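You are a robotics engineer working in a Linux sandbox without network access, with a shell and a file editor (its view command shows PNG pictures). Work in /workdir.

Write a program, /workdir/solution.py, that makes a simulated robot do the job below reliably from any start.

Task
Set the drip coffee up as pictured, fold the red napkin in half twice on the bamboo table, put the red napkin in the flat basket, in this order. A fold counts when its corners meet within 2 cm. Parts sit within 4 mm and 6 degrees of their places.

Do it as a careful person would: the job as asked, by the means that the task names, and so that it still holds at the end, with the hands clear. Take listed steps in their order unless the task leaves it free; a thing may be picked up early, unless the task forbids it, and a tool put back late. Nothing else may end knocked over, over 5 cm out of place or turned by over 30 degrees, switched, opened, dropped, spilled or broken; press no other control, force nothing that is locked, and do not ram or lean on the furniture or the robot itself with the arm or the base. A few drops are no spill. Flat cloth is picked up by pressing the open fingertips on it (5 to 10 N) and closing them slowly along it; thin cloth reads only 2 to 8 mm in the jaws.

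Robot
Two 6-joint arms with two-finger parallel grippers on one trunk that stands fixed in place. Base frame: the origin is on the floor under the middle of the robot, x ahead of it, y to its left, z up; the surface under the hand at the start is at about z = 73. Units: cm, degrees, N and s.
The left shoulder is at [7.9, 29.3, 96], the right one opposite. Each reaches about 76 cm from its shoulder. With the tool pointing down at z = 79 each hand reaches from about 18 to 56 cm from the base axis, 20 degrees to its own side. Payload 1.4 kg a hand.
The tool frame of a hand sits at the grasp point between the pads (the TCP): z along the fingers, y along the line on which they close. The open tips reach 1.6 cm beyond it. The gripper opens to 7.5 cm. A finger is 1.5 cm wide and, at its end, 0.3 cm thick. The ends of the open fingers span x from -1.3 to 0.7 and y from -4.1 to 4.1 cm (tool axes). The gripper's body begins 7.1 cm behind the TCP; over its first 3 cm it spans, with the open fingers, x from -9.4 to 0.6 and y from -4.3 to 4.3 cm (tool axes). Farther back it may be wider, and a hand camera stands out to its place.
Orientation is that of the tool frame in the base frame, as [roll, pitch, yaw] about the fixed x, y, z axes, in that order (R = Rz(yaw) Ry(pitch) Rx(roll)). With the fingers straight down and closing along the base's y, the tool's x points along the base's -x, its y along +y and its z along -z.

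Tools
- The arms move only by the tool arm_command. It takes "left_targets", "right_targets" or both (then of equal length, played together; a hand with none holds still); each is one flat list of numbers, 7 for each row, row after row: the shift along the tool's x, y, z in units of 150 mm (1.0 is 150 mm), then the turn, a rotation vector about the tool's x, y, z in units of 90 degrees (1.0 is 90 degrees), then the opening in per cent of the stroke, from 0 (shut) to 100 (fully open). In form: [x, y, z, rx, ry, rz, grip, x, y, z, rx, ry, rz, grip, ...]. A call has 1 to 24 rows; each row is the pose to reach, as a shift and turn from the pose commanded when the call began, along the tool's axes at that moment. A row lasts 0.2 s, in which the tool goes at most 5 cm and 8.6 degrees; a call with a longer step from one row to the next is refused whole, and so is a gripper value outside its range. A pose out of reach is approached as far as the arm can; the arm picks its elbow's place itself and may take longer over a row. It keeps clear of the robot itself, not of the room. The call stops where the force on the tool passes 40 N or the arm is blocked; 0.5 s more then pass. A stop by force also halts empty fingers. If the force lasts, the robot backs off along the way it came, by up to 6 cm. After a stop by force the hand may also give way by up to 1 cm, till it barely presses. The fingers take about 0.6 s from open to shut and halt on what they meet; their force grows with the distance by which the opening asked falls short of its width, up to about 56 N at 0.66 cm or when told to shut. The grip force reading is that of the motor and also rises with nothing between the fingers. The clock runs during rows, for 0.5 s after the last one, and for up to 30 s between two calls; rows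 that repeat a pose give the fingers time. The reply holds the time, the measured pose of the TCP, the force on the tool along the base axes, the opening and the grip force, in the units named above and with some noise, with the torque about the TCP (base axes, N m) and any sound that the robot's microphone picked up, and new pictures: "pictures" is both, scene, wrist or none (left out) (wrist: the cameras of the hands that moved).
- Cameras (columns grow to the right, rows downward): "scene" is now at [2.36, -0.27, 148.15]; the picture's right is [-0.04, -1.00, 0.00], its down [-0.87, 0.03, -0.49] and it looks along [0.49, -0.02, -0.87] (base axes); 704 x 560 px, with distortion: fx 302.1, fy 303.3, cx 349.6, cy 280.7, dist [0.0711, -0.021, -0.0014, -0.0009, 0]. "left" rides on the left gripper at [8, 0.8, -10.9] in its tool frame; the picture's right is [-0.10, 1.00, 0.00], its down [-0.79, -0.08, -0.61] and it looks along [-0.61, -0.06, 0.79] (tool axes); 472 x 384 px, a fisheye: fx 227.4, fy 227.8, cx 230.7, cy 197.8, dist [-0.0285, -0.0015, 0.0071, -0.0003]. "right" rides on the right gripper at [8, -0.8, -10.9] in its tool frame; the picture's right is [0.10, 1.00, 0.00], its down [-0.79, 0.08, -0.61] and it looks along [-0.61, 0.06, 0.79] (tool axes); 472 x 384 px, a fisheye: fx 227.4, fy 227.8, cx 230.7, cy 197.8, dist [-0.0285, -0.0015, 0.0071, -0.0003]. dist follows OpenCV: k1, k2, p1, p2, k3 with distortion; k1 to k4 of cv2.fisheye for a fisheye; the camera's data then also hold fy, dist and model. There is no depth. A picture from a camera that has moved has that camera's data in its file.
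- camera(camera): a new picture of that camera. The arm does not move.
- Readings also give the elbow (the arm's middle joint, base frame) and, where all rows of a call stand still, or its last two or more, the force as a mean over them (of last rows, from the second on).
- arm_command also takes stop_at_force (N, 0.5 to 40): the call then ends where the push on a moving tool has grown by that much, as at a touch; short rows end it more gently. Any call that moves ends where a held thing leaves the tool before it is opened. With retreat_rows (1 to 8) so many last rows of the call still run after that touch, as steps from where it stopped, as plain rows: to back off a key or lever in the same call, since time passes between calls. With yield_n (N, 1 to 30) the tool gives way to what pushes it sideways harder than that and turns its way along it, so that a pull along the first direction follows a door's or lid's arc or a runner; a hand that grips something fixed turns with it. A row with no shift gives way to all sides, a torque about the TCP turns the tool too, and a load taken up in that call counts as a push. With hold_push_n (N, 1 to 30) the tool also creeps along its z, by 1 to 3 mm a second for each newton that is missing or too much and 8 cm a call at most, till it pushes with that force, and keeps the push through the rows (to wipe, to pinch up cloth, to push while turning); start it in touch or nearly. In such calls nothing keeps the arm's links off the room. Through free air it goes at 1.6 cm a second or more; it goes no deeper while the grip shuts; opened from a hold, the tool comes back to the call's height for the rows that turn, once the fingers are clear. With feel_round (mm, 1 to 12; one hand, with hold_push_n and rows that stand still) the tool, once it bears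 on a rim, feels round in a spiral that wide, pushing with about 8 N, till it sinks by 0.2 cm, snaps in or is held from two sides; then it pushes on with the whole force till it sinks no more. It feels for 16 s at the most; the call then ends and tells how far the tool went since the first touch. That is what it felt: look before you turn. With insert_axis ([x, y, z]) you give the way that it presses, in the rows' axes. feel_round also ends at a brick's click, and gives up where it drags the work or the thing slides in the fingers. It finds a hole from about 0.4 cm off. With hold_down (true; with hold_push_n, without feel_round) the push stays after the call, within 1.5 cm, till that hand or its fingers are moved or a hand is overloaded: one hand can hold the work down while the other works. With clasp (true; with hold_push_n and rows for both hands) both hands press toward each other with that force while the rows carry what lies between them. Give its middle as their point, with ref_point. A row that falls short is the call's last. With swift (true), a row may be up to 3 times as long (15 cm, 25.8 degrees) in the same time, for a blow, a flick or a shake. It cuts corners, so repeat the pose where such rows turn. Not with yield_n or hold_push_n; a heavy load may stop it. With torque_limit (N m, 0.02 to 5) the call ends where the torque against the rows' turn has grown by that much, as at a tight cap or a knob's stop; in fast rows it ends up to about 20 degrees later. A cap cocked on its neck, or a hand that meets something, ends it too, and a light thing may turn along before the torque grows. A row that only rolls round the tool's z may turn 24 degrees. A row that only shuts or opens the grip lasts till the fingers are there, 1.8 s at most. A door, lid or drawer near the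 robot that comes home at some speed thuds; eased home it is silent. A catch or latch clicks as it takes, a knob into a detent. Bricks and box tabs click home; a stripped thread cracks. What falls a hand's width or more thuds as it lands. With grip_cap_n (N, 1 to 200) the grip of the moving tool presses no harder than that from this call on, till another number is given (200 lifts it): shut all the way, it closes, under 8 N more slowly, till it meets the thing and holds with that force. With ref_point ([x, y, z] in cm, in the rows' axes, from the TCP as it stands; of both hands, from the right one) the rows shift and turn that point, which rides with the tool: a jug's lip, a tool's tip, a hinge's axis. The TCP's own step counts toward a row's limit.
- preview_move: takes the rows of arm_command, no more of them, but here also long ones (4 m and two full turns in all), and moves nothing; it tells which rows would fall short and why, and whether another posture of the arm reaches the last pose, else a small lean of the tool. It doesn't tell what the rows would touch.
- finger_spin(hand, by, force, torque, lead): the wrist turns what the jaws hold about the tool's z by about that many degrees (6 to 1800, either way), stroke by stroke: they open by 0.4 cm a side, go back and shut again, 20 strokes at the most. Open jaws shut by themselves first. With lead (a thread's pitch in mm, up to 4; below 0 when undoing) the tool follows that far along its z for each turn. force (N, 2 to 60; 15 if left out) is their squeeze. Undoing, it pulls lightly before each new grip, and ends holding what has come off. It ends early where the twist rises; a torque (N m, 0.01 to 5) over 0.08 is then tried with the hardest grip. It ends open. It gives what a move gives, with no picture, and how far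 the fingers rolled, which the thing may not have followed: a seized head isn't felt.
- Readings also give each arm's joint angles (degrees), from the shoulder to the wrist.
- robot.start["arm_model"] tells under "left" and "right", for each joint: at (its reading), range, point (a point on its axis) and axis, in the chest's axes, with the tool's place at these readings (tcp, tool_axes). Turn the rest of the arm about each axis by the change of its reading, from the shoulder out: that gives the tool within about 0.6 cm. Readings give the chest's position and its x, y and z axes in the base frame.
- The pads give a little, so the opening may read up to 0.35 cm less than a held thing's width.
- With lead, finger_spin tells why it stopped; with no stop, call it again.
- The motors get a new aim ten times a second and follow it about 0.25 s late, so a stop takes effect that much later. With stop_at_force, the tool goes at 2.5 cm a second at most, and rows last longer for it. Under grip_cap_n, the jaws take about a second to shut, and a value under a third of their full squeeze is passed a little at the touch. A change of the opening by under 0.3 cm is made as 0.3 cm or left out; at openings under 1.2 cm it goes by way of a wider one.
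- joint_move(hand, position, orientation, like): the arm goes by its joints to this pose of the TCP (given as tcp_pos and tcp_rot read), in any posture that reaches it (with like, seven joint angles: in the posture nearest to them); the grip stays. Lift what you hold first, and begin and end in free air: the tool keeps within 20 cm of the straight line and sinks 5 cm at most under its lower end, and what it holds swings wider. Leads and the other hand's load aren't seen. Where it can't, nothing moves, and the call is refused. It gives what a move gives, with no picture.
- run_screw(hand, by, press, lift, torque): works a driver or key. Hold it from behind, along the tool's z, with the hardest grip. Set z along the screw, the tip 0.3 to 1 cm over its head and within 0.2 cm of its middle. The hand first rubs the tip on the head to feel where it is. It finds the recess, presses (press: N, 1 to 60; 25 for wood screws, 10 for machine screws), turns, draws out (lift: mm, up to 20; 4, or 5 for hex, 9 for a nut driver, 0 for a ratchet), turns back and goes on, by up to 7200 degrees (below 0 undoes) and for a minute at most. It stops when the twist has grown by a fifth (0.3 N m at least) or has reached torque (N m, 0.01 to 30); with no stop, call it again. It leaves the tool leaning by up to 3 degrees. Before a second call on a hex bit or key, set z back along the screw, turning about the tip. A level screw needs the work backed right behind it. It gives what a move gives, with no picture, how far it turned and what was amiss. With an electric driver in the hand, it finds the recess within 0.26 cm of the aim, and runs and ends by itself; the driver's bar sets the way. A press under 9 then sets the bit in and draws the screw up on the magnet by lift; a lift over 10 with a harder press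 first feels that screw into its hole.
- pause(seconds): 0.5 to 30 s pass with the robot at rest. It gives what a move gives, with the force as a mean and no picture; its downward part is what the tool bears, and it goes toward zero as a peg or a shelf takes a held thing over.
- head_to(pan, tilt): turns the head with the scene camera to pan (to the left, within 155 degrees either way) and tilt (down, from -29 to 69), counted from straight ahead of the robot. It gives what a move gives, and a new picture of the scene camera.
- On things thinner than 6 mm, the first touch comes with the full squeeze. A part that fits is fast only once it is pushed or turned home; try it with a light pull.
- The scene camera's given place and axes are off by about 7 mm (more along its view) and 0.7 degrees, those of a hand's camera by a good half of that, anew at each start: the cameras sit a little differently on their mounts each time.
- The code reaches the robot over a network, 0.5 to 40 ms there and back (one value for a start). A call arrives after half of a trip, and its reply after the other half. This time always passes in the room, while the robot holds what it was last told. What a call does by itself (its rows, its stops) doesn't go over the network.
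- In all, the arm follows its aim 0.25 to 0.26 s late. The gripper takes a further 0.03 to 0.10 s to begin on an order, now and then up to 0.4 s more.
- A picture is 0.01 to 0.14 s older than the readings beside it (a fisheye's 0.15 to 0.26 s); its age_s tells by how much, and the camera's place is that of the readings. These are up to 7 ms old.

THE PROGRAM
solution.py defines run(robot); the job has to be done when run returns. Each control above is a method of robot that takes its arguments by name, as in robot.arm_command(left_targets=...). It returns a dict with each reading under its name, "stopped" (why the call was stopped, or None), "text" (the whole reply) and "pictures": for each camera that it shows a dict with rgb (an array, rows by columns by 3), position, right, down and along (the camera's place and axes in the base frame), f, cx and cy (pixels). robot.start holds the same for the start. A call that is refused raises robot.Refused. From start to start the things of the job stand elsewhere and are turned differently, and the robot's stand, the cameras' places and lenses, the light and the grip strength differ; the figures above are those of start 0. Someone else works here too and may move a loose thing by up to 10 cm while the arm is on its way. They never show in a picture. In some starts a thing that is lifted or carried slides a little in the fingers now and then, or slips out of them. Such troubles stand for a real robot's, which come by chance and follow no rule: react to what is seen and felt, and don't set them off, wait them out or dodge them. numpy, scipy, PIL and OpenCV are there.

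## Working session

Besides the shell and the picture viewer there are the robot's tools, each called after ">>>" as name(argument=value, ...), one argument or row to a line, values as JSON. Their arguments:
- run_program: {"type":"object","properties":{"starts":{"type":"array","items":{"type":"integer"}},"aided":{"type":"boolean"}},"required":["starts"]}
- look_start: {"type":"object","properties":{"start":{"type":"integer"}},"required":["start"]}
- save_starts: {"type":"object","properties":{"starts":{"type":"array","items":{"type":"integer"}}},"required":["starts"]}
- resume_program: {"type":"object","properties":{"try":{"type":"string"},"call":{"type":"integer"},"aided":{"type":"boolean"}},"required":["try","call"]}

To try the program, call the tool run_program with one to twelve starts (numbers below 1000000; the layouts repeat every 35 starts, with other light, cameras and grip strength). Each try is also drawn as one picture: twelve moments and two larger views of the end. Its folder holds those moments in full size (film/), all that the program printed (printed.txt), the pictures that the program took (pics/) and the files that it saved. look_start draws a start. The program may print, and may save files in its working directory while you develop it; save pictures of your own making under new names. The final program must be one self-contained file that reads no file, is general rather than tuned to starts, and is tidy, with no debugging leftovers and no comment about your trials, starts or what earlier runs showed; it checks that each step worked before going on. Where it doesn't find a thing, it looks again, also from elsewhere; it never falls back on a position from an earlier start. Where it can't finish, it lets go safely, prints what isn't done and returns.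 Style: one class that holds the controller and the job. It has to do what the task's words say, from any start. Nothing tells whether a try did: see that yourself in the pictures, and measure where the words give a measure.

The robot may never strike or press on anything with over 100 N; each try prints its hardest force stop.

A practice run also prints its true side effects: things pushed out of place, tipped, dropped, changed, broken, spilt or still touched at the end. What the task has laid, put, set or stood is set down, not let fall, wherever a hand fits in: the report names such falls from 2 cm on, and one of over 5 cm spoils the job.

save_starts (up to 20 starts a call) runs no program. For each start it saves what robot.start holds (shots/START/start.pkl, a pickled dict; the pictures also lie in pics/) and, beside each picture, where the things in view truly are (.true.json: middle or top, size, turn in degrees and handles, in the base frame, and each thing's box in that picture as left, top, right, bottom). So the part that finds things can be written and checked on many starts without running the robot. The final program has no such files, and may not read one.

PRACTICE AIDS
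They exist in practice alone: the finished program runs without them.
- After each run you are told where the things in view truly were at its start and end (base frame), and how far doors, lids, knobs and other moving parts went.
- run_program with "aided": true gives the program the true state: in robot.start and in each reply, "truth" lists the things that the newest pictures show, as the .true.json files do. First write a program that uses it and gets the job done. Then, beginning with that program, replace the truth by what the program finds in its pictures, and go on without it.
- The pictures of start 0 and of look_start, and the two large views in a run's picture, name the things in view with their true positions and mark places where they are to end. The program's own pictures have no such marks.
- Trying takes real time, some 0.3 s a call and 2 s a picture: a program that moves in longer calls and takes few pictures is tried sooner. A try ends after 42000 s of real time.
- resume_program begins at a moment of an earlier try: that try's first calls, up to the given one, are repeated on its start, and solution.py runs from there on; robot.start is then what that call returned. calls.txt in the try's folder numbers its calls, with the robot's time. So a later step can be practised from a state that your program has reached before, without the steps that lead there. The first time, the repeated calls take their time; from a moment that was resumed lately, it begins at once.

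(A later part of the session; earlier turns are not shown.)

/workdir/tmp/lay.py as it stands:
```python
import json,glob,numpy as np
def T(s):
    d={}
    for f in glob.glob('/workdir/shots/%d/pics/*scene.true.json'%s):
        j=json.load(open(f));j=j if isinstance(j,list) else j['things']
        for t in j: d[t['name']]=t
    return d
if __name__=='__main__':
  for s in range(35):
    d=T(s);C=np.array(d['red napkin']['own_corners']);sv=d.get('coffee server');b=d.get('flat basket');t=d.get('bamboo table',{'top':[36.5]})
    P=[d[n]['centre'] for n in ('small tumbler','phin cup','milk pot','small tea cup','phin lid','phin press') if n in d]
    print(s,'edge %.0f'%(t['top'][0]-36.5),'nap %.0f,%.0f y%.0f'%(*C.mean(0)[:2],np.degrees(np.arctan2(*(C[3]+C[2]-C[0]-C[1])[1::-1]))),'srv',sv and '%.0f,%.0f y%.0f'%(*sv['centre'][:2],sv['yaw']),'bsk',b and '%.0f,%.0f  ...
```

```bash
cd /workdir; cat tmp/dbg.py; cat src/20_shapes.py src/35_search.py
```

```text
# ======== DEBUG WRAPPER (development only)
import pickle, time, sys, traceback, copy
np.set_printoptions(precision=2, suppress=True, linewidth=220)
NM = {'server': 'coffee server', 'basket': 'flat basket', 'phin': 'phin cup', 'tea': 'small tea cup', 'pot': 'milk pot', 'lid': 'phin lid', 'press': 'phin press', 'tumbler': 'small tumbler'}
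_fit = fit_edges
SHARES = []
def fit_edges(*a):
    r = _fit(*a); SHARES.append(r[1]); return r
class Dbg(Job):
    def __init__(s, robot):
        s.f = open('out.txt', 'w'); s.pk = open('log.pkl', 'wb'); s.part = 0; s.truth = {}; s.n = 0; s.nobs = 0; s.t0 = time.time()
        Job.__init__(s, robot); s.take_truth(robot.start)
    def P(s, *a): print(*a, file=s.f, flush=True)
    def take_truth(s, r):
        for t in r.get('truth') or []: s.truth[t['name']] = t
    def where(s): return '>'.join(f.name for f in traceback.extract_stack() if f.name in Job.__dict__ and f.name not in ('run', 'note', 'play', 'glide', 'attempt', 'place', 'step', 'observe', 'go', 'fold', 'stow', 'glance'))[-60:]
    def state(s): return copy.deepcopy({k: v for k, v in s.__dict__.items() if k not in ('robot', 'f', 'pk', 'pictures', 'reading')} | {'reading': {k: v for k, v in s.reading.items() if k not in ('pictures', 'text')}})
    def note(s, r):
        s.n += 1; s.take_truth(r); Job.note(s, r)
    def play(s, rows, look=False, **o):
        try: return Job.play(s, rows, look, **o)
        finally: s.report(rows)
    def report(s, rows):
        r = s.reading
        for h in rows:
            s.P('#%d t%.0f w%.0f' % (s.n, r['clock'], time.time() - s.t0), s.where(), h[0], len(rows[h]), s.tool(h)[:3, 3], 'lag', (s.read(h) - s.aim[h])[:3, 3], 'F', r[h + '_force'], 'gap', r[h + '_finger_gap'], r[h + '_finger_force'], (r['stopped'] or ''.join(str(v) for k, v in r.items() if 'out of reach' in k))[:90])
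    def see(s, c, name):
        k = len(SHARES); r = Job.see(s, c, name)
        if SHARES[k:]: s.line += ' %s%s%s' % (name[:3], {True: ':', False: '!', None: '?'}[r], '/'.join('%d' % (100 * v) for v in SHARES[k:]))
        return r
    def observe(s, c, p):
        if s.pk.tell() > 33e6: s.part += 1; s.pk = open('log%d.pkl' % s.part, 'wb')
        pickle.dump(dict(i=s.nobs, n=s.n, where=s.where(), cam=c, pic={k: v for k, v in p.items() if k != 'rgb'}, png=cv2.imencode('.png', p['rgb'])[1], state=s.state()), s.pk); s.pk.flush()
        s.line = ''; r = Job.observe(s, c, p); extra = ''
        for name in STACKING:
            if name in s.anchor and name not in s.placed and all(n in s.anchor for n in supports(name)):
                d = s.pose(name)[:3, 3] - seat(name, s.poses())[:3, 3]; extra = ' | %s off %s tilt %.1f' % (name, d, s.off_seat(name)[2])
                sup = STACKING[name][0]
                if NM[name] in s.truth and NM[sup] in s.truth:
                    def mid(n): return carry(s.pose(n), [0, 0, {'server': .95}.get(n) or max(b[2] for b in BODIES[n]) / 2])
                    extra += ' ERR %s ttilt %s' % (mid(name) - mid(sup) - np.subtract(s.truth[NM[name]]['centre'], s.truth[NM[sup]]['centre']), s.truth[NM[name]].get('tilt'))
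                break
        s.P('  obs%d' % s.nobs, c[0], s.line, extra); s.nobs += 1
        return r
def run(robot):
    j = Dbg(robot); import builtins
    def pr(*a, **k):
        if 'file' not in k: j.P('>>', *a)
        else: builtins.print(*a, **k)
    globals()['print'] = pr
    try: j.run()
    except (Exception, KeyboardInterrupt):
        j.P(traceback.format_exc()); print(traceback.format_exc()[-100:])
    j.P('END', j.n, time.process_time())


# ---------------------------------------------------------------- what the things look like

# How an edge shows: its kind, the weights of brightness, blueness and redness, and its half width.
STEP, RIDGE, CONTRAST, LEANING = range(4)
DARK = (STEP, 1.0, 0, 0, 0.06)
STEEL = (LEANING, 0.5, -1.6, 0.6, 0.08)
GLASS = (STEP, 0, -2.5, 2.5, 0.1)
GLASS_RIM = (RIDGE, 0.3, 1.5, -1.5, 0.25)
GREEN = (LEANING, 0.5, -0.5, 3.0, 0.14)
GREEN_RIM = (RIDGE, 0.3, 0, -2.5, 0.28)
WHITE_RIM = (RIDGE, 0.8, 0.4, 0, 0.25)
SKYLINE = (CONTRAST, 0.8, 0.5, 0.5, 0.08)
GROOVE = (RIDGE, -2.5, 0, 0, 0.3)
WICKER = (STEP, 1.3, 0, 0, 0.15)
ANY = (CONTRAST, 0.8, 1.0, 1.0, 0.08)
PINK = (STEP, 0, -1.5, -1.05, 0.15)
# The slopes of the line of sight between which an edge shows, where they aren't the usual ones.
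SLOPES = {GREEN_RIM: (0.2, 1), SKYLINE: (-0.05, 0.2)}

# The rings on the server, as x, y and inner radius in its own frame.
SEATS = {'tumbler': (-3.69, 0.0, 2.55), 'pot': (4.81, 3.6, 2.0), 'tea': (4.81, -3.6, 1.63)}
BOARD, RING_TOP, RING_WALL = 1.2, 1.9, 0.44

# Level edges: look, the half that shows (1 near, -1 far, 0 both), radius, height, and, where they
# aren't zero, the middle and half the straight lengths. Each thing's origin is under its middle.
RINGS = {
    'server': [(DARK, 1, 2.03, 0.0, 0, 0, 6.43, 4.69), (DARK, -1, 2.05, 1.03, 0, 0, 6.4, 4.73)]
    + [(GROOVE, 1, r + RING_WALL, 1.44, x, y) for x, y, r in SEATS.values()]
    + [(GROOVE, -1, r, 1.54, x, y) for x, y, r in SEATS.values()],
    'basket': [(WICKER, 1, 1.7, 0.16, 0, 0, 8.23, 8.23), (WICKER, -1, 1.45, 2.15, 0, 0, 8.3, 8.3)],
    'phin': [(DARK, 0, 2.44, 6.05), (STEEL, 0, 3.68, 0.81)],
    'tea': [(WHITE_RIM, 0, 2.24, 4.13), (ANY, 1, 1.64, 0.05)],
    'pot': [(GREEN_RIM, 0, 1.94, 4.48), (SKYLINE, -1, 2.0, 4.6), (GREEN, 1, 1.8, -0.05)],
    'lid': [(STEEL, 0, 2.9, 0.73), (DARK, -1, 0.74, 2.91), (DARK, 1, 0.74, 1.65)],
    'press': [(STEEL, 0, 2.29, 0.27)],
    'tumbler': [(GLASS_RIM, 0, 2.64, 7.7), (GLASS, 0, 2.17, 0.73), (GLASS, 1, 2.46, 0.07)],
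}
# Side walls: look, then radius and height at the bottom and at the top.
WALLS = {
    'phin': [(ANY, 2.72, 1.4, 2.72, 5.2)],
    'tea': [(ANY, 2.08, 2.2, 2.32, 3.7)],
    'pot': [(GREEN, 1.89, 0.5, 2.02, 4.0)],
    'lid': [(DARK, 0.74, 1.7, 0.74, 2.9)],
    'press': [(ANY, 0.61, 2.8, 0.61, 3.9)],
    'tumbler': [(GLASS, 2.52, 1.0, 2.78, 7.3)],
}
# The open napkin's corners, counter-clockwise from the near left, and how far the hem after each bows out.
CORNERS = np.array([[-15.44, 15.12, 0.15], [-14.91, -15.12, 0.15], [15.45, -15.12, 0.15], [14.9, 15.12, 0.15]])
BOWS = [[-0.39, -0.83, -1.17, -1.25, -1.12, -1.0, -0.96, -1.0, -0.94, -0.69, -0.31],
        [-0.11, -0.21, -0.12, 0.11, 0.39, 0.61, 0.63, 0.46, 0.2, 0.1, 0.02],
        [-0.03, -0.07, -0.04, 0.2, 0.57, 0.75, 0.7, 0.42, 0.15, 0.06, 0.06],
        [-0.36, -0.68, -0.84, -0.82, -0.64, -0.54, -0.47, -0.5, -0.55, -0.44, -0.24]]
# Rings of known colour: radius, height, brightness, and blueness and redness beyond the table's.
COLOURS = {
    'server': [(2.0, 1.0, 0.4, -0.05, 0.15), (5.5, 1.0, 0.4, -0.03, 0.13)],
    'basket': [(3.0, 0.4, 0.72, -0.05, 0.02), (6.0, 0.4, 0.72, -0.05, 0.02)],
    'phin': [(0.7, 6.0, 0.19, 0.29, -0.06), (1.6, 6.0, 0.19, 0.29, -0.06)],
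    'tea': [(0.9, 3.3, 0.73, -0.3, -0.03), (1.4, 3.3, 0.73, -0.22, -0.03)],
    'pot': [(0.8, 3.8, 1.13, 0.23, -0.12), (1.94, 4.4, 0.92, 0.19, -0.14)],
    'lid': [(0.1, 2.5, 0.25, 0.34, -0.13), (2.1, 0.9, 0.7, 0.32, -0.12)],
    'press': [(0.1, 2.0, 0.68, 0.3, -0.11), (1.5, 0.3, 0.7, 0.33, -0.13)],
    'tumbler': [(1.2, 0.8, 0.87, 0.11, -0.07), (1.5, 3.5, 0.9, 0.11, -0.08)],
}
# The room that each part takes, as cylinders: radius, bottom and top.
BODIES = {
    'tumbler': [(2.8, 0, 7.8)],
    'phin': [(2.7, 0, 6.1), (3.7, 0.5, 0.8)],
    'press': [(2.25, 0, 0.2), (0.25, 0, 2.7), (0.6, 2.7, 4.0)],
    'lid': [(2.9, 0, 0.7), (1.8, 0, 1.2), (0.7, 0, 3.1)],
    'pot': [(2.08, 0, 4.6)],
    'tea': [(1.55, 0, 1.5), (2.05, 1.5, 3.0), (2.33, 3.0, 4.2)],
}
HEIGHTS = {name: max(top for _, _, top in body) for name, body in BODIES.items()}
# A finger's outer edge on the camera's side and its inner edge on the far side, from the pad outward.
FINGER_BACK = np.array([[0.49, 0.33, 1.27], [0.5, 0.5, 0.37], [0.51, 0.64, -0.63], [0.52, 0.91, -1.63],
                        [0.54, 1.34, -2.63], [0.55, 1.74, -3.63], [0.56, 2.15, -4.63]])
FINGER_FACE = np.array([[-0.46, -0.02, 1.37], [-1.59, 0.02, 0.47], [-2.68, 0.08, -0.73], [-3.66, 0.14, -1.93],
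                        [-4.7, 0.2, -3.13]])


def table_tint(picture):
    planes = picture['planes'][picture['clear'] > 0]
    wood = planes[(planes[:, 0] > 0.8) & (planes[:, 1] < -0.15) & (planes[:, 1] > -0.5)]
    return np.median(wood, axis=0) * [0, 1, 1] if len(wood) > 500 else np.array([0, -0.33, 0.12])


def likeness(picture, pose, name, offsets):
    """How well a thing's colours match, from 0 to 1, for each of many offsets in the camera's frame."""
    angles = np.arange(6) * np.pi / 3
    spots = np.array([[r * np.cos(a), r * np.sin(a), *rest] for r, *rest in COLOURS[name] for a in angles])
    seen = sample(picture['planes'], project(picture, carry(pose, spots[:, :3]) + offsets[:, None]))
    miss = (seen - picture['tint'] - spots[:, 3:]) / [0.17, 0.13 if name == 'tea' else 0.06, 0.04]
    return np.exp(-(miss ** 2).sum(-1) / 4).mean(1)


def search_table(picture, camera, name):
    """Likely poses of a thing that stands anywhere on the table, the best match first."""
    step = 0.4 if name in BODIES else 0.8
    yaws = {'server': range(0, 180, 9), 'basket': range(0, 90, 9)}.get(name, [0])
    tile = np.array(list(itertools.product(np.arange(-6, 6, step), np.arange(-6, 6, step), [0])))
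    seen, finds = invert(camera), []
    for x, y in itertools.product(range(24, 80, 12), range(-60, 42, 12)):
        colour = likeness(picture, seen @ shift(x, y, TABLE), name, tile @ seen[:3, :3].T)
        grid, colour = tile[colour > 0.2], colour[colour > 0.2]
        for yaw in yaws if len(grid) else []:
            pose = shift(x, y, TABLE) @ turn(2, yaw)
            edges = unhidden_edges(name, {name: pose}, camera[:3, 3])
            edges = edges if name in BODIES else edges[edges[:, 9] == STEP]
            score = colour * match(picture, seen @ pose, edges, grid @ seen[:3, :3].T, 3.5 * step)
            for _ in range(2):
                best = np.argmax(score)
                finds.append((score[best], shift(*grid[best]) @ pose))
                score[norm(grid - grid[best], axis=1) < 3] = -1
    poses = []
    for score, pose in sorted(finds, key=lambda find: -find[0])[:200]:
        if score > 0.05 and all(norm(pose[:3, 3] - other[:3, 3]) > 2.5 for other in poses):
            poses.append(pose)
    return poses[:4] + [pose @ turn(2, 180) for pose in poses[:4] if name == 'server']


def find_on_table(picture, camera, name):
    """The search's poses, fitted and scored, the best first."""
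    def edges_at(pose):
        return unhidden_edges(name, {name: camera @ pose}, camera[:3, 3])

    finds, none = [], np.zeros((1, 3))
    for pose in search_table(picture, camera, name):
        pose = fit_edges(picture, invert(camera) @ pose, np.diag([0.4, 0.4, 0.05, 0.3, 0.3, 4]) ** 2, edges_at)[0]
        score = match(picture, pose, edges_at(pose), none) * likeness(picture, pose, name, none)
        finds.append((score[0], camera @ pose))
    return sorted(finds, key=lambda find: -find[0])


# The spots of the table at which pictures are read for cloth and for the table's edge.
PITCH = 0.2
GRID = np.dstack(np.meshgrid(np.arange(12, 85, PITCH), np.arange(-68, 58, PITCH), TABLE + 0.2, indexing='ij'))


def from_above(picture, camera):
    """The picture's planes at the grid's spots, with colours beyond the table's, and where they can be seen."""
    pixels = project(picture, carry(invert(camera), GRID))
    return sample(picture['planes'], pixels) - picture['tint'], sample(picture['clear'], pixels) > 0.9


def cloth_spots(picture, camera):
    """The spots that the largest patch of red and white check covers."""
    planes, clear = from_above(picture, camera)
    light, blue, red = np.moveaxis(planes, 2, 0)
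    pink = (blue + 0.7 * red > 0.135) & (light + 1.5 * red > 0.35) & clear
    check = cv2.blur((pink & (red > 0.08)).astype(np.float32), (11, 11)) > 0.2
    mask = pink & (cv2.dilate(check.astype(np.uint8), np.ones((13, 13), np.uint8)) > 0)
    count, labels = cv2.connectedComponents(mask.astype(np.uint8))
    return GRID[labels == 1 + np.argmax(np.bincount(labels[mask] - 1, minlength=1))] if count > 1 else GRID[:0, 0]


def cloth_corners(spots, yaw):
    """The corners of a patch, counter-clockwise from the near left as seen along yaw, and its frame."""
    (x, y), _, angle = cv2.minAreaRect(spots[:, :2].astype(np.float32))
    frame = shift(x, y, TABLE) @ turn(2, yaw + (angle - yaw + 45) % 90 - 45)
    return spots[np.argmax(carry(invert(frame), spots)[:, :2] @ np.sign(CORNERS[:, :2]).T, axis=0)], frame


def check_steps(picture, camera, frame):
    """The two steps by which the check repeats round a frame, in its axes; None where the pattern isn't clear."""
    xs, ys = np.arange(-2.5, 2.51, 0.15), np.arange(-3.5, 3.51, 0.15)
    pixels = project(picture, carry(invert(camera) @ frame, np.dstack(np.meshgrid(xs, ys, 0, indexing='ij'))))
    window = np.outer(np.hanning(len(xs)), np.hanning(len(ys))) ** 0.7
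    weights = window * (sample(picture['clear'], pixels) > 0.9)
    if weights.sum() < 0.9 * window.sum():
        return None
    red = sample(picture['planes'], pixels)[..., 2]
    red -= np.average(red, weights=weights)
    along, across, waves = np.arange(0.38, 0.66, 0.002), np.arange(-0.2, 0.2, 0.004), []
    for in_x, in_y in ((along, across), (across, along)):
        wave_x, wave_y = np.exp(2j * np.pi * np.outer(in_x, xs)), np.exp(2j * np.pi * np.outer(ys, in_y))
        power = abs(wave_x @ (red * weights) @ wave_y) ** 2
        if 2 * power.max() < 0.33 * weights.sum() * (weights * red ** 2).sum():
            return None
        i, j = np.unravel_index(power.argmax(), power.shape)
        waves.append([in_x[i], in_y[j]])
    return np.linalg.inv(waves).T


def table_edge(picture, camera, y):
    """How far ahead the table begins near y."""
    light = np.median(from_above(picture, camera)[0][:, abs(GRID[0, :, 1] - y) < 22, 0], axis=1)[:150]
    return GRID[3 + np.argmax((light[6:] - light[:-6]) * light[6:] ** 2), 0, 0]
```

```bash
cd /workdir/runs; for d in 014_start44 033_start598 035_start667 036_start703 036_start718 036_start727 038_start796 038_start799 048_start1058 048_start1063 048_start1070 048_start1083 049_start1092 053_start1236 053_start1238; do echo == $d; grep -B2 "slipped" $d/out.txt | grep -v "^  obs\|^--" | cut -c1-170 | head -6; grep "^>>" $d/out.txt | cut -c1-50 | tr '\n' '|' | cut -c1-250; echo; done; ls -d */ | wc -l; grep -l "COFFEE DONE\|set_down" */out.txt | wc -l
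```

```text
== 014_start44
#27 t67 w199 take r 6 [ 36.74 -19.76  79.74] lag [-0.41 -0.12 -0.56] F [-0.5, -0.1, -1.5] gap 5.4 34.7 
#28 t70 w209 set_down>travel r 25 [ 36.67 -19.77  88.71] lag [0. 0. 0.] F [-0.2, -0.1, -0.9] gap 1.81 0.1 stopped in row 7 (right hand): the held thing left the tool; the
>> the phin slipped out of the fingers
>> the phin has been moved|>> the phin slipped out of the fingers|>> the phin has been moved|>> not found: phin|>> not found: phin|>> not found: phin|>> 52, in survey|

== 033_start598
#10 t28 w87 take r 7 [46.09 -7.8  80.74] lag [-0.45 -0.29 -0.93] F [0.0, -0.8, -1.4] gap 5.47 32.8 
#11 t31 w97 set_down>travel r 16 [46.8  -7.84 83.54] lag [0. 0. 0.] F [-2.1, -1.1, -0.8] gap 0.0 0.1 stopped in row 6 (right hand): the held thing left the tool; the comm
>> the tumbler slipped out of the fingers
#23 t57 w168 take r 7 [45.15 -8.31 80.79] lag [-0.42 -0.23 -0.76] F [0.0, 0.3, -1.6] gap 5.49 35.2 
#24 t60 w177 set_down>travel r 16 [45.21 -8.31 83.42] lag [0. 0. 0.] F [-0.9, -0.6, 0.1] gap 0.11 0.1 stopped in row 5 (right hand): the held thing left the tool; the com
>> the tumbler slipped out of the fingers
>> the tumbler slipped out of the fingers|>> the tumbler slipped out of the fingers|>> the pot does not go into its place|

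== 035_start667
#95 t219 w617 take r 7 [ 35.23 -16.55  78.29] lag [-0.5  -0.18 -0.36] F [-0.2, -0.7, -1.1] gap 4.03 32.9 
#96 t221 w623 set_down>travel r 27 [ 36.08 -16.42  82.78] lag [0. 0. 0.] F [-0.2, 0.4, 0.5] gap 0.64 0.0 stopped in row 6 (right hand): the held thing left the tool; the 
>> the pot slipped out of the fingers
>> the tumbler has been moved|>> the pot slipped out of the fingers|>> the pot has been moved|>> the pot has been moved|>> the pot has been moved|>> the pot has been moved|>> the pot has been moved|>> , in take|

== 036_start703
#43 t97 w301 take r 7 [36.6  -4.14 78.84] lag [-0.13 -0.17 -0.34] F [0.1, -0.1, 0.2] gap 1.15 35.5 
#44 t99 w305 set_down>travel r 27 [36.58 -4.15 86.75] lag [0. 0. 0.] F [-1.0, 0.6, -1.0] gap 0.0 0.1 stopped in row 6 (right hand): the held thing left the tool; the comm
>> the press slipped out of the fingers
#57 t125 w370 take r 7 [35.02 -5.75 78.82] lag [-0.13 -0.12 -0.37] F [0.7, 0.1, 0.2] gap 1.15 36.4 
#58 t128 w377 set_down>travel r 28 [35.05 -5.73 93.52] lag [0. 0. 0.] F [0.6, 0.2, -0.2] gap 0.0 19.3 stopped in row 11 (right hand): the held thing left the tool; the co
>> the press slipped out of the fingers
>> the press slipped out of the fingers|>> the press slipped out of the fingers|>> the napkin does not lie in the basket|>> the napkin does not lie in the basket|>> the napkin does not lie in the basket|>> the napkin does not lie in the basket|>> the

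== 036_start718
#23 t63 w207 take r 7 [50.87 -1.26 80.45] lag [-0.65 -0.49 -1.22] F [0.0, -0.1, -1.4] gap 5.35 30.8 
#24 t67 w223 set_down>travel r 16 [57.06 -3.64 83.69] lag [0. 0. 0.] F [1.7, 0.6, 0.4] gap 0.0 0.1 stopped in row 9 (right hand): the held thing left the tool; the comman
>> the tumbler slipped out of the fingers
>> the tumbler slipped out of the fingers|>> the arm did not get to where it was sent|>> the arm did not get to where it was sent|>> the arm did not get to where it was sent|>> the arm did not get to where it was sent|>> the arm did not get to where 

== 036_start727
#25 t68 w234 take r 6 [ 40.84 -18.63  79.33] lag [-0.4  -0.11 -0.54] F [-0.9, -0.4, -0.2] gap 5.38 30.3 
#26 t70 w240 set_down>travel r 24 [ 40.72 -18.67  87.6 ] lag [0. 0. 0.] F [0.2, 1.0, -1.3] gap 4.64 0.2 stopped in row 6 (right hand): the held thing left the tool; the c
>> the phin slipped out of the fingers
#39 t95 w307 take r 7 [ 39.52 -21.76  79.53] lag [-0.35  0.   -0.41] F [-0.4, 0.8, -1.4] gap 5.38 30.4 
#40 t98 w317 set_down>travel r 24 [ 39.56 -21.83  85.82] lag [0. 0. 0.] F [0.0, -0.2, 0.1] gap 0.0 11.2 stopped in row 5 (right hand): the held thing left the tool; the c
>> the phin slipped out of the fingers
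>> the phin slipped out of the fingers|>> the phin slipped out of the fingers|>> Done.|

== 038_start796
#28 t64 w225 take r 7 [ 33.61 -19.11  79.81] lag [-0.23 -0.12 -0.28] F [0.9, -0.3, -1.2] gap 5.36 29.7 
#29 t67 w234 set_down>travel r 23 [ 33.65 -19.12  86.58] lag [0. 0. 0.] F [-0.3, -1.0, 0.2] gap 0.0 17.0 stopped in row 5 (right hand): the held thing left the tool; the 
>> the phin slipped out of the fingers
#44 t104 w328 take r 7 [ 34.23 -15.82  79.82] lag [-0.31 -0.16 -0.34] F [-0.2, 0.2, -1.9] gap 5.36 30.1 
#45 t106 w334 set_down>travel r 22 [ 34.35 -15.84  85.09] lag [0. 0. 0.] F [0.5, -0.2, -0.5] gap 3.53 0.1 stopped in row 4 (right hand): the held thing left the tool; the
>> the phin slipped out of the fingers
>> the phin slipped out of the fingers|>> the phin has been moved|>> the phin slipped out of the fingers|>> the napkin does not lie in the basket|>> Not done: putting the napkin in the basket|

== 038_start799
#24 t61 w206 take r 7 [ 27.69 -19.25  79.89] lag [-0.2 -0.1 -0.2] F [0.1, 0.1, -0.4] gap 5.33 31.1 
#25 t64 w219 set_down>travel r 23 [ 27.63 -19.23  87.76] lag [0. 0. 0.] F [-1.2, -0.9, -0.7] gap 0.0 1.6 stopped in row 6 (right hand): the held thing left the tool; the 
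>> the phin slipped out of the fingers
>> the phin slipped out of the fingers|>> the press is not between the fingers|>> Done.|

== 048_start1058
#10 t31 w100 take r 7 [37.45 -4.71 81.18] lag [-0.24 -0.29 -0.58] F [-0.1, 0.2, -1.6] gap 5.42 30.2 
#11 t34 w110 set_down>travel r 16 [44.34 -8.69 83.86] lag [0. 0. 0.] F [0.4, 1.0, 0.3] gap 1.44 0.0 stopped in row 10 (right hand): the held thing left the tool; the comm
>> the tumbler slipped out of the fingers
>> the tumbler slipped out of the fingers|>> not found: tumbler|>> not found: tumbler|>> not found: tumbler|>> not found: tumbler|>> not found: tumbler|>> the phin does not sit in its place|>> the phin has been moved|>> the phin has been moved|>> the

== 048_start1063
#89 t210 w745 take r 6 [ 34.2  -15.97  78.69] lag [-0.45 -0.17 -0.32] F [0.8, -0.8, -0.4] gap 4.03 31.1 
#90 t213 w757 set_down>travel r 27 [ 34.91 -15.73  83.06] lag [0. 0. 0.] F [0.5, 0.9, -0.3] gap 0.0 0.0 stopped in row 7 (right hand): the held thing left the tool; the c
>> the pot slipped out of the fingers
>> the pot slipped out of the fingers|>> Done.|

== 048_start1070
#87 t197 w721 take r 7 [ 29.   -17.4   78.57] lag [-0.28 -0.05 -0.3 ] F [-0.6, 0.3, -1.7] gap 4.02 33.9 
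#88 t199 w730 set_down>travel r 27 [ 29.41 -17.4   82.74] lag [0. 0. 0.] F [0.7, 0.5, 0.0] gap 0.0 19.4 stopped in row 5 (right hand): the held thing left the tool; the c
>> the pot slipped out of the fingers
>> the pot slipped out of the fingers|>> not found: pot, server|>> not found: pot|>> not found: pot|>> not found: pot|>> not found: pot|>> Done.|

== 048_start1083
#24 t60 w212 take r 7 [ 32.15 -22.9   79.82] lag [-0.31 -0.08 -0.25] F [-0.1, 0.1, -0.7] gap 5.42 31.2 
#25 t63 w222 set_down>travel r 26 [ 35.98 -22.43  89.13] lag [0. 0. 0.] F [-0.9, -0.6, -1.0] gap 3.04 0.0 stopped in row 11 (right hand): the held thing left the tool; th
>> the phin slipped out of the fingers
>> the phin slipped out of the fingers|>> the fingers did not catch both of the napkin's |>> the fingers did not catch both of the napkin's |>> Done.|

== 049_start1092
#36 t94 w431 take r 7 [ 27.42 -24.42  79.99] lag [-0.2   0.01 -0.14] F [0.2, 0.1, -1.4] gap 5.35 35.2 
#37 t96 w443 set_down>travel r 23 [ 27.49 -24.42  87.23] lag [0. 0. 0.] F [0.2, 0.2, 0.2] gap 3.02 0.1 stopped in row 6 (right hand): the held thing left the tool; the co
>> the phin slipped out of the fingers
>> the tumbler has been moved|>> the phin slipped out of the fingers|>>                                               ^|

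== 053_start1236
#11 t31 w90 take r 7 [39.18  2.3  80.76] lag [-0.44 -0.24 -0.99] F [0.5, -0.2, -2.3] gap 5.35 31.5 
#12 t35 w106 set_down>travel r 17 [47.81 -0.33 83.88] lag [0. 0. 0.] F [-2.7, -2.3, 0.5] gap 0.0 0.1 stopped in row 11 (right hand): the held thing left the tool; the com
>> the tumbler slipped out of the fingers
>> the tumbler slipped out of the fingers|>> not found: server, tumbler|>> not found: server, tumbler|>> not found: tumbler|>> the fingers did not catch the napkin|>> Done.|

== 053_start1238
#137 t318 w1181 take r 7 [ 43.97 -10.52  78.09] lag [-0.48 -0.17 -0.71] F [0.1, -0.2, -0.5] gap 4.58 30.4 
#138 t321 w1188 set_down>travel r 13 [50.16 -8.91 81.  ] lag [0. 0. 0.] F [1.1, 0.8, -0.5] gap 1.68 0.0 stopped in row 9 (right hand): the held thing left the tool; the c
>> the tea slipped out of the fingers
>> the tea slipped out of the fingers|>> not found: tea|>> not found: tea|>> not found: tea|>>                                               ^|

350
122
```

```bash
cd /workdir/tmp; cat o3.py; python3 o3.py 053 | cut -c1-230; python3 mc.py; python3 lay.py 2>&1 | head -50
```

```text
from o import *
for run in sys.argv[1:]:
  for d in sorted(glob.glob('/workdir/runs/'+run+'_*')):
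    R=parse(d);L=open(d+'/out.txt').read().split('\n');P=phases(R)
    F=[e for t,e in P if t=='F2' and norm(e['C'][0]-e['C'][1])<20]
    if not F: continue
    a=[hd(e['C'][3]-e['C'][2]) for t,e in P if t=='F1'][-1];Rm=rot(a);byi={e['i']:e for e in R};s=''
    for l in L:
        if l.startswith('@ shortfall'):
            w=l.split();e=byi.get(int(w[4])) or byi.get(int(w[4])-1);D=(e['C']-e['C'][3])@Rm
            s+=' | sf %5.2f u %4.1f z %.1f'%(float(w[2]),D[1:3,0].mean(),D[1:3,2].mean())
    D=(F[0]['C']-F[0]['C'][3])@Rm
    print(d[-4:],'final u %4.1f z %.1f c0u %4.1f'%(D[1:3,0].mean(),D[1:3,2].mean(),D[0,0]),s)
1226 final u  2.5 z 0.9 c0u  1.0  | sf  0.93 u -3.9 z 4.0 | sf  0.93 u -2.7 z 2.2 | sf  0.58 u -5.0 z 4.0 | sf  0.68 u -3.7 z 2.0
1228 final u  0.4 z 0.5 c0u  0.3  | sf -0.35 u -4.8 z 5.0 | sf -0.03 u -4.1 z 3.2 | sf -0.13 u -4.4 z 5.1 | sf -0.10 u -2.9 z 3.1
1229 final u  1.1 z 0.2 c0u  1.3  | sf -0.05 u -4.5 z 4.9 | sf -0.92 u -3.3 z 2.9 | sf -1.02 u -2.9 z 4.7 | sf -0.70 u -1.6 z 2.9
1234 final u  0.0 z 0.1 c0u -0.6  | sf -1.89 u -5.4 z 4.4 | sf -3.29 u -3.7 z 2.3 | sf -1.84 u -3.5 z 4.2 | sf -2.28 u -2.6 z 2.3
1236 final u -0.4 z 0.7 c0u  0.3  | sf  0.97 u -4.7 z 5.2 | sf  1.06 u -3.6 z 3.5 | sf  0.39 u -5.9 z 5.3 | sf  0.28 u -4.5 z 3.4
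1238 final u  1.3 z 0.4 c0u  0.7  | sf  0.08 u -4.0 z 5.0 | sf  0.03 u -2.7 z 3.1
1242 final u  0.0 z 0.1 c0u  0.0  | sf -0.71 u -4.4 z 4.1 | sf -0.91 u -3.1 z 2.6 | sf -0.60 u -3.1 z 3.7 | sf -0.98 u -2.1 z 2.5
1245 final u -2.1 z 0.9 c0u  0.3  | sf  0.51 u -4.7 z 5.2 | sf  0.81 u -3.3 z 3.5 | sf  0.04 u -5.2 z 5.2 | sf  0.49 u -3.7 z 3.5
1246 final u -0.2 z 0.5 c0u  0.3  | sf -0.48 u -4.7 z 3.5 | sf -0.20 u -3.7 z 1.8
1255 final u -0.8 z 0.9 c0u  0.1  | sf  0.29 u -4.8 z 4.2 | sf  0.89 u -3.5 z 2.2 | sf -0.10 u -5.3 z 4.2 | sf  0.50 u -4.0 z 2.3
1258 final u  0.3 z 0.4 c0u  0.2  | sf  0.10 u -4.2 z 4.8 | sf  0.21 u -2.9 z 3.1
0 0 all F2 0.62 END 0.28 both 0.24 | ring F2 0.72 END 0.36 both 0.34 | mid F2 0.99 END 0.86 both 0.86 |
0 0.3 all F2 0.57 END 0.29 both 0.25 | ring F2 0.69 END 0.38 both 0.34 | mid F2 0.99 END 0.89 both 0.89 |
0.3 0 all F2 0.65 END 0.33 both 0.29 | ring F2 0.77 END 0.46 both 0.43 | mid F2 1.00 END 0.91 both 0.91 |
0.3 0.3 all F2 0.60 END 0.36 both 0.29 | ring F2 0.74 END 0.49 both 0.43 | mid F2 0.99 END 0.93 both 0.93 |
0.6 0 all F2 0.60 END 0.35 both 0.28 | ring F2 0.71 END 0.50 both 0.44 | mid F2 1.00 END 0.93 both 0.93 |
0.6 0.3 all F2 0.56 END 0.37 both 0.28 | ring F2 0.68 END 0.53 both 0.44 | mid F2 0.99 END 0.95 both 0.95 |
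0.9 0 all F2 0.48 END 0.31 both 0.23 | ring F2 0.56 END 0.46 both 0.37 | mid F2 0.99 END 0.93 both 0.93 |
0.9 0.3 all F2 0.44 END 0.34 both 0.23 | ring F2 0.52 END 0.48 both 0.35 | mid F2 0.98 END 0.95 both 0.94 |
no carry diff all F2 0.64 END 0.60 both 0.52 | ring F2 0.77 END 0.71 both 0.66 | mid F2 1.00 END 0.99 both 0.99 |
half all F2 0.63 END 0.50 both 0.42 | ring F2 0.76 END 0.64 both 0.58 | mid F2 1.00 END 0.98 both 0.98 |
su .4 all F2 0.73 END 0.45 both 0.40 | ring F2 0.83 END 0.58 both 0.54 | mid F2 1.00 END 0.97 both 0.97 |
sv .3 all F2 0.69 END 0.43 both 0.36 | ring F2 0.80 END 0.57 both 0.51 | mid F2 1.00 END 0.95 both 0.95 |
T-.6 all F2 0.67 END 0.46 both 0.38 | ring F2 0.73 END 0.56 both 0.48 | mid F2 1.00 END 0.96 both 0.96 |
all all F2 0.92 END 0.85 both 0.83 | ring F2 0.93 END 0.87 both 0.86 | mid F2 1.00 END 1.00 both 1.00 |
0 edge 24 nap 46,20 y2 srv 55,-6 y-92 bsk 44,-31 y-91 part ymax 3
1 edge 28 nap 52,12 y5 srv 62,-20 y-80 bsk 48,-43 y-91 part ymax -7
2 edge 28 nap 46,22 y-4 srv 61,-5 y-93 bsk 45,-33 y-99 part ymax 2
3 edge 28 nap 50,18 y1 srv 62,-14 y-80 bsk 54,-38 y-92 part ymax -3
4 edge 28 nap 51,22 y-3 srv 67,-5 y-83 bsk 46,-33 y-85 part ymax 2
5 edge 34 nap 58,13 y-3 srv 70,-15 y-79 bsk 54,-43 y-90 part ymax -9
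6 edge 24 nap 45,8 y-0 srv 56,-23 y-94 bsk 43,-47 y-85 part ymax -13
7 edge 18 nap 37,7 y-4 srv 52,-24 y-72 bsk 36,-48 y-91 part ymax -12
8 edge 18 nap 42,16 y3 srv 51,-16 y-81 bsk 38,-38 y-93 part ymax -4
9 edge 34 nap 53,7 y-6 srv 64,-24 y-90 bsk 54,-48 y-94 part ymax -13
10 edge 28 nap 48,23 y-2 srv 66,-6 y-104 bsk 46,-33 y-92 part ymax 2
11 edge 24 nap 42,23 y-3 srv 56,-7 y-81 bsk 42,-33 y-88 part ymax 2
12 edge 28 nap 48,12 y-2 srv 61,-18 y-85 bsk 46,-42 y-90 part ymax -10
13 edge 28 nap 50,26 y-2 srv 58,-5 y-87 bsk 50,-29 y-90 part ymax 7
14 edge 28 nap 51,18 y-3 srv 60,-14 y-90 bsk 51,-38 y-93 part ymax -4
15 edge 28 nap 48,21 y-0 srv 60,-4 y-93 bsk 55,-33 y-88 part ymax 2
16 edge 34 nap 55,8 y-5 srv 66,-25 y-95 bsk 54,-48 y-83 part ymax -13
17 edge 34 nap 55,11 y-2 srv 66,-22 y-89 bsk 51,-43 y-86 part ymax -10
18 edge 34 nap 58,22 y2 srv 67,-10 y-75 bsk 52,-33 y-88 part ymax 1
19 edge 24 nap 46,17 y4 srv 62,-14 y-91 bsk 41,-37 y-90 part ymax -2
20 edge 24 nap 42,21 y-7 srv 54,-9 y-90 bsk 38,-33 y-91 part ymax 0
21 edge 28 nap 47,12 y1 srv 60,-15 y-89 bsk 48,-42 y-85 part ymax -9
22 edge 0 nap 58,22 y-7 srv 65,-8 y-95 bsk 54,-33 y-92 part ymax -0
23 edge 28 nap 48,7 y0 srv 64,-24 y3 bsk 51,-47 y-87 part ymax -14
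24 edge 34 nap 56,11 y-9 srv 67,-19 y-71 bsk 58,-43 y-87 part ymax -7
25 edge 34 nap 57,18 y-2 srv 65,-11 y-93 bsk 52,-38 y-83 part ymax -4
26 edge 24 nap 41,12 y-2 srv 55,-18 y-89 bsk 44,-43 y-88 part ymax -8
27 edge 34 nap 55,11 y-2 srv 66,-21 y91 bsk 55,-42 y-88 part ymax -7
28 edge 28 nap 53,28 y-2 srv 62,-2 y81 bsk 60,-28 y-82 part ymax 7
29 edge 18 nap 37,13 y-0 srv 50,-18 y-91 bsk 39,-43 y-89 part ymax -7
30 edge 34 nap 55,17 y-2 srv 66,-15 y-85 bsk 53,-37 y-92 part ymax -1
31 edge 34 nap 56,12 y-7 srv 68,-16 y-89 bsk 52,-42 y-92 part ymax -9
32 edge 28 nap 47,18 y0 srv 63,-13 y-94 bsk 46,-37 y-90 part ymax -2
33 edge 24 nap 48,12 y-3 srv 61,-22 y-89 bsk 41,-43 y-85 part ymax -9
34 edge 28 nap 50,16 y-2 srv 60,-13 y-90 bsk 46,-38 y-94 part ymax -4
```

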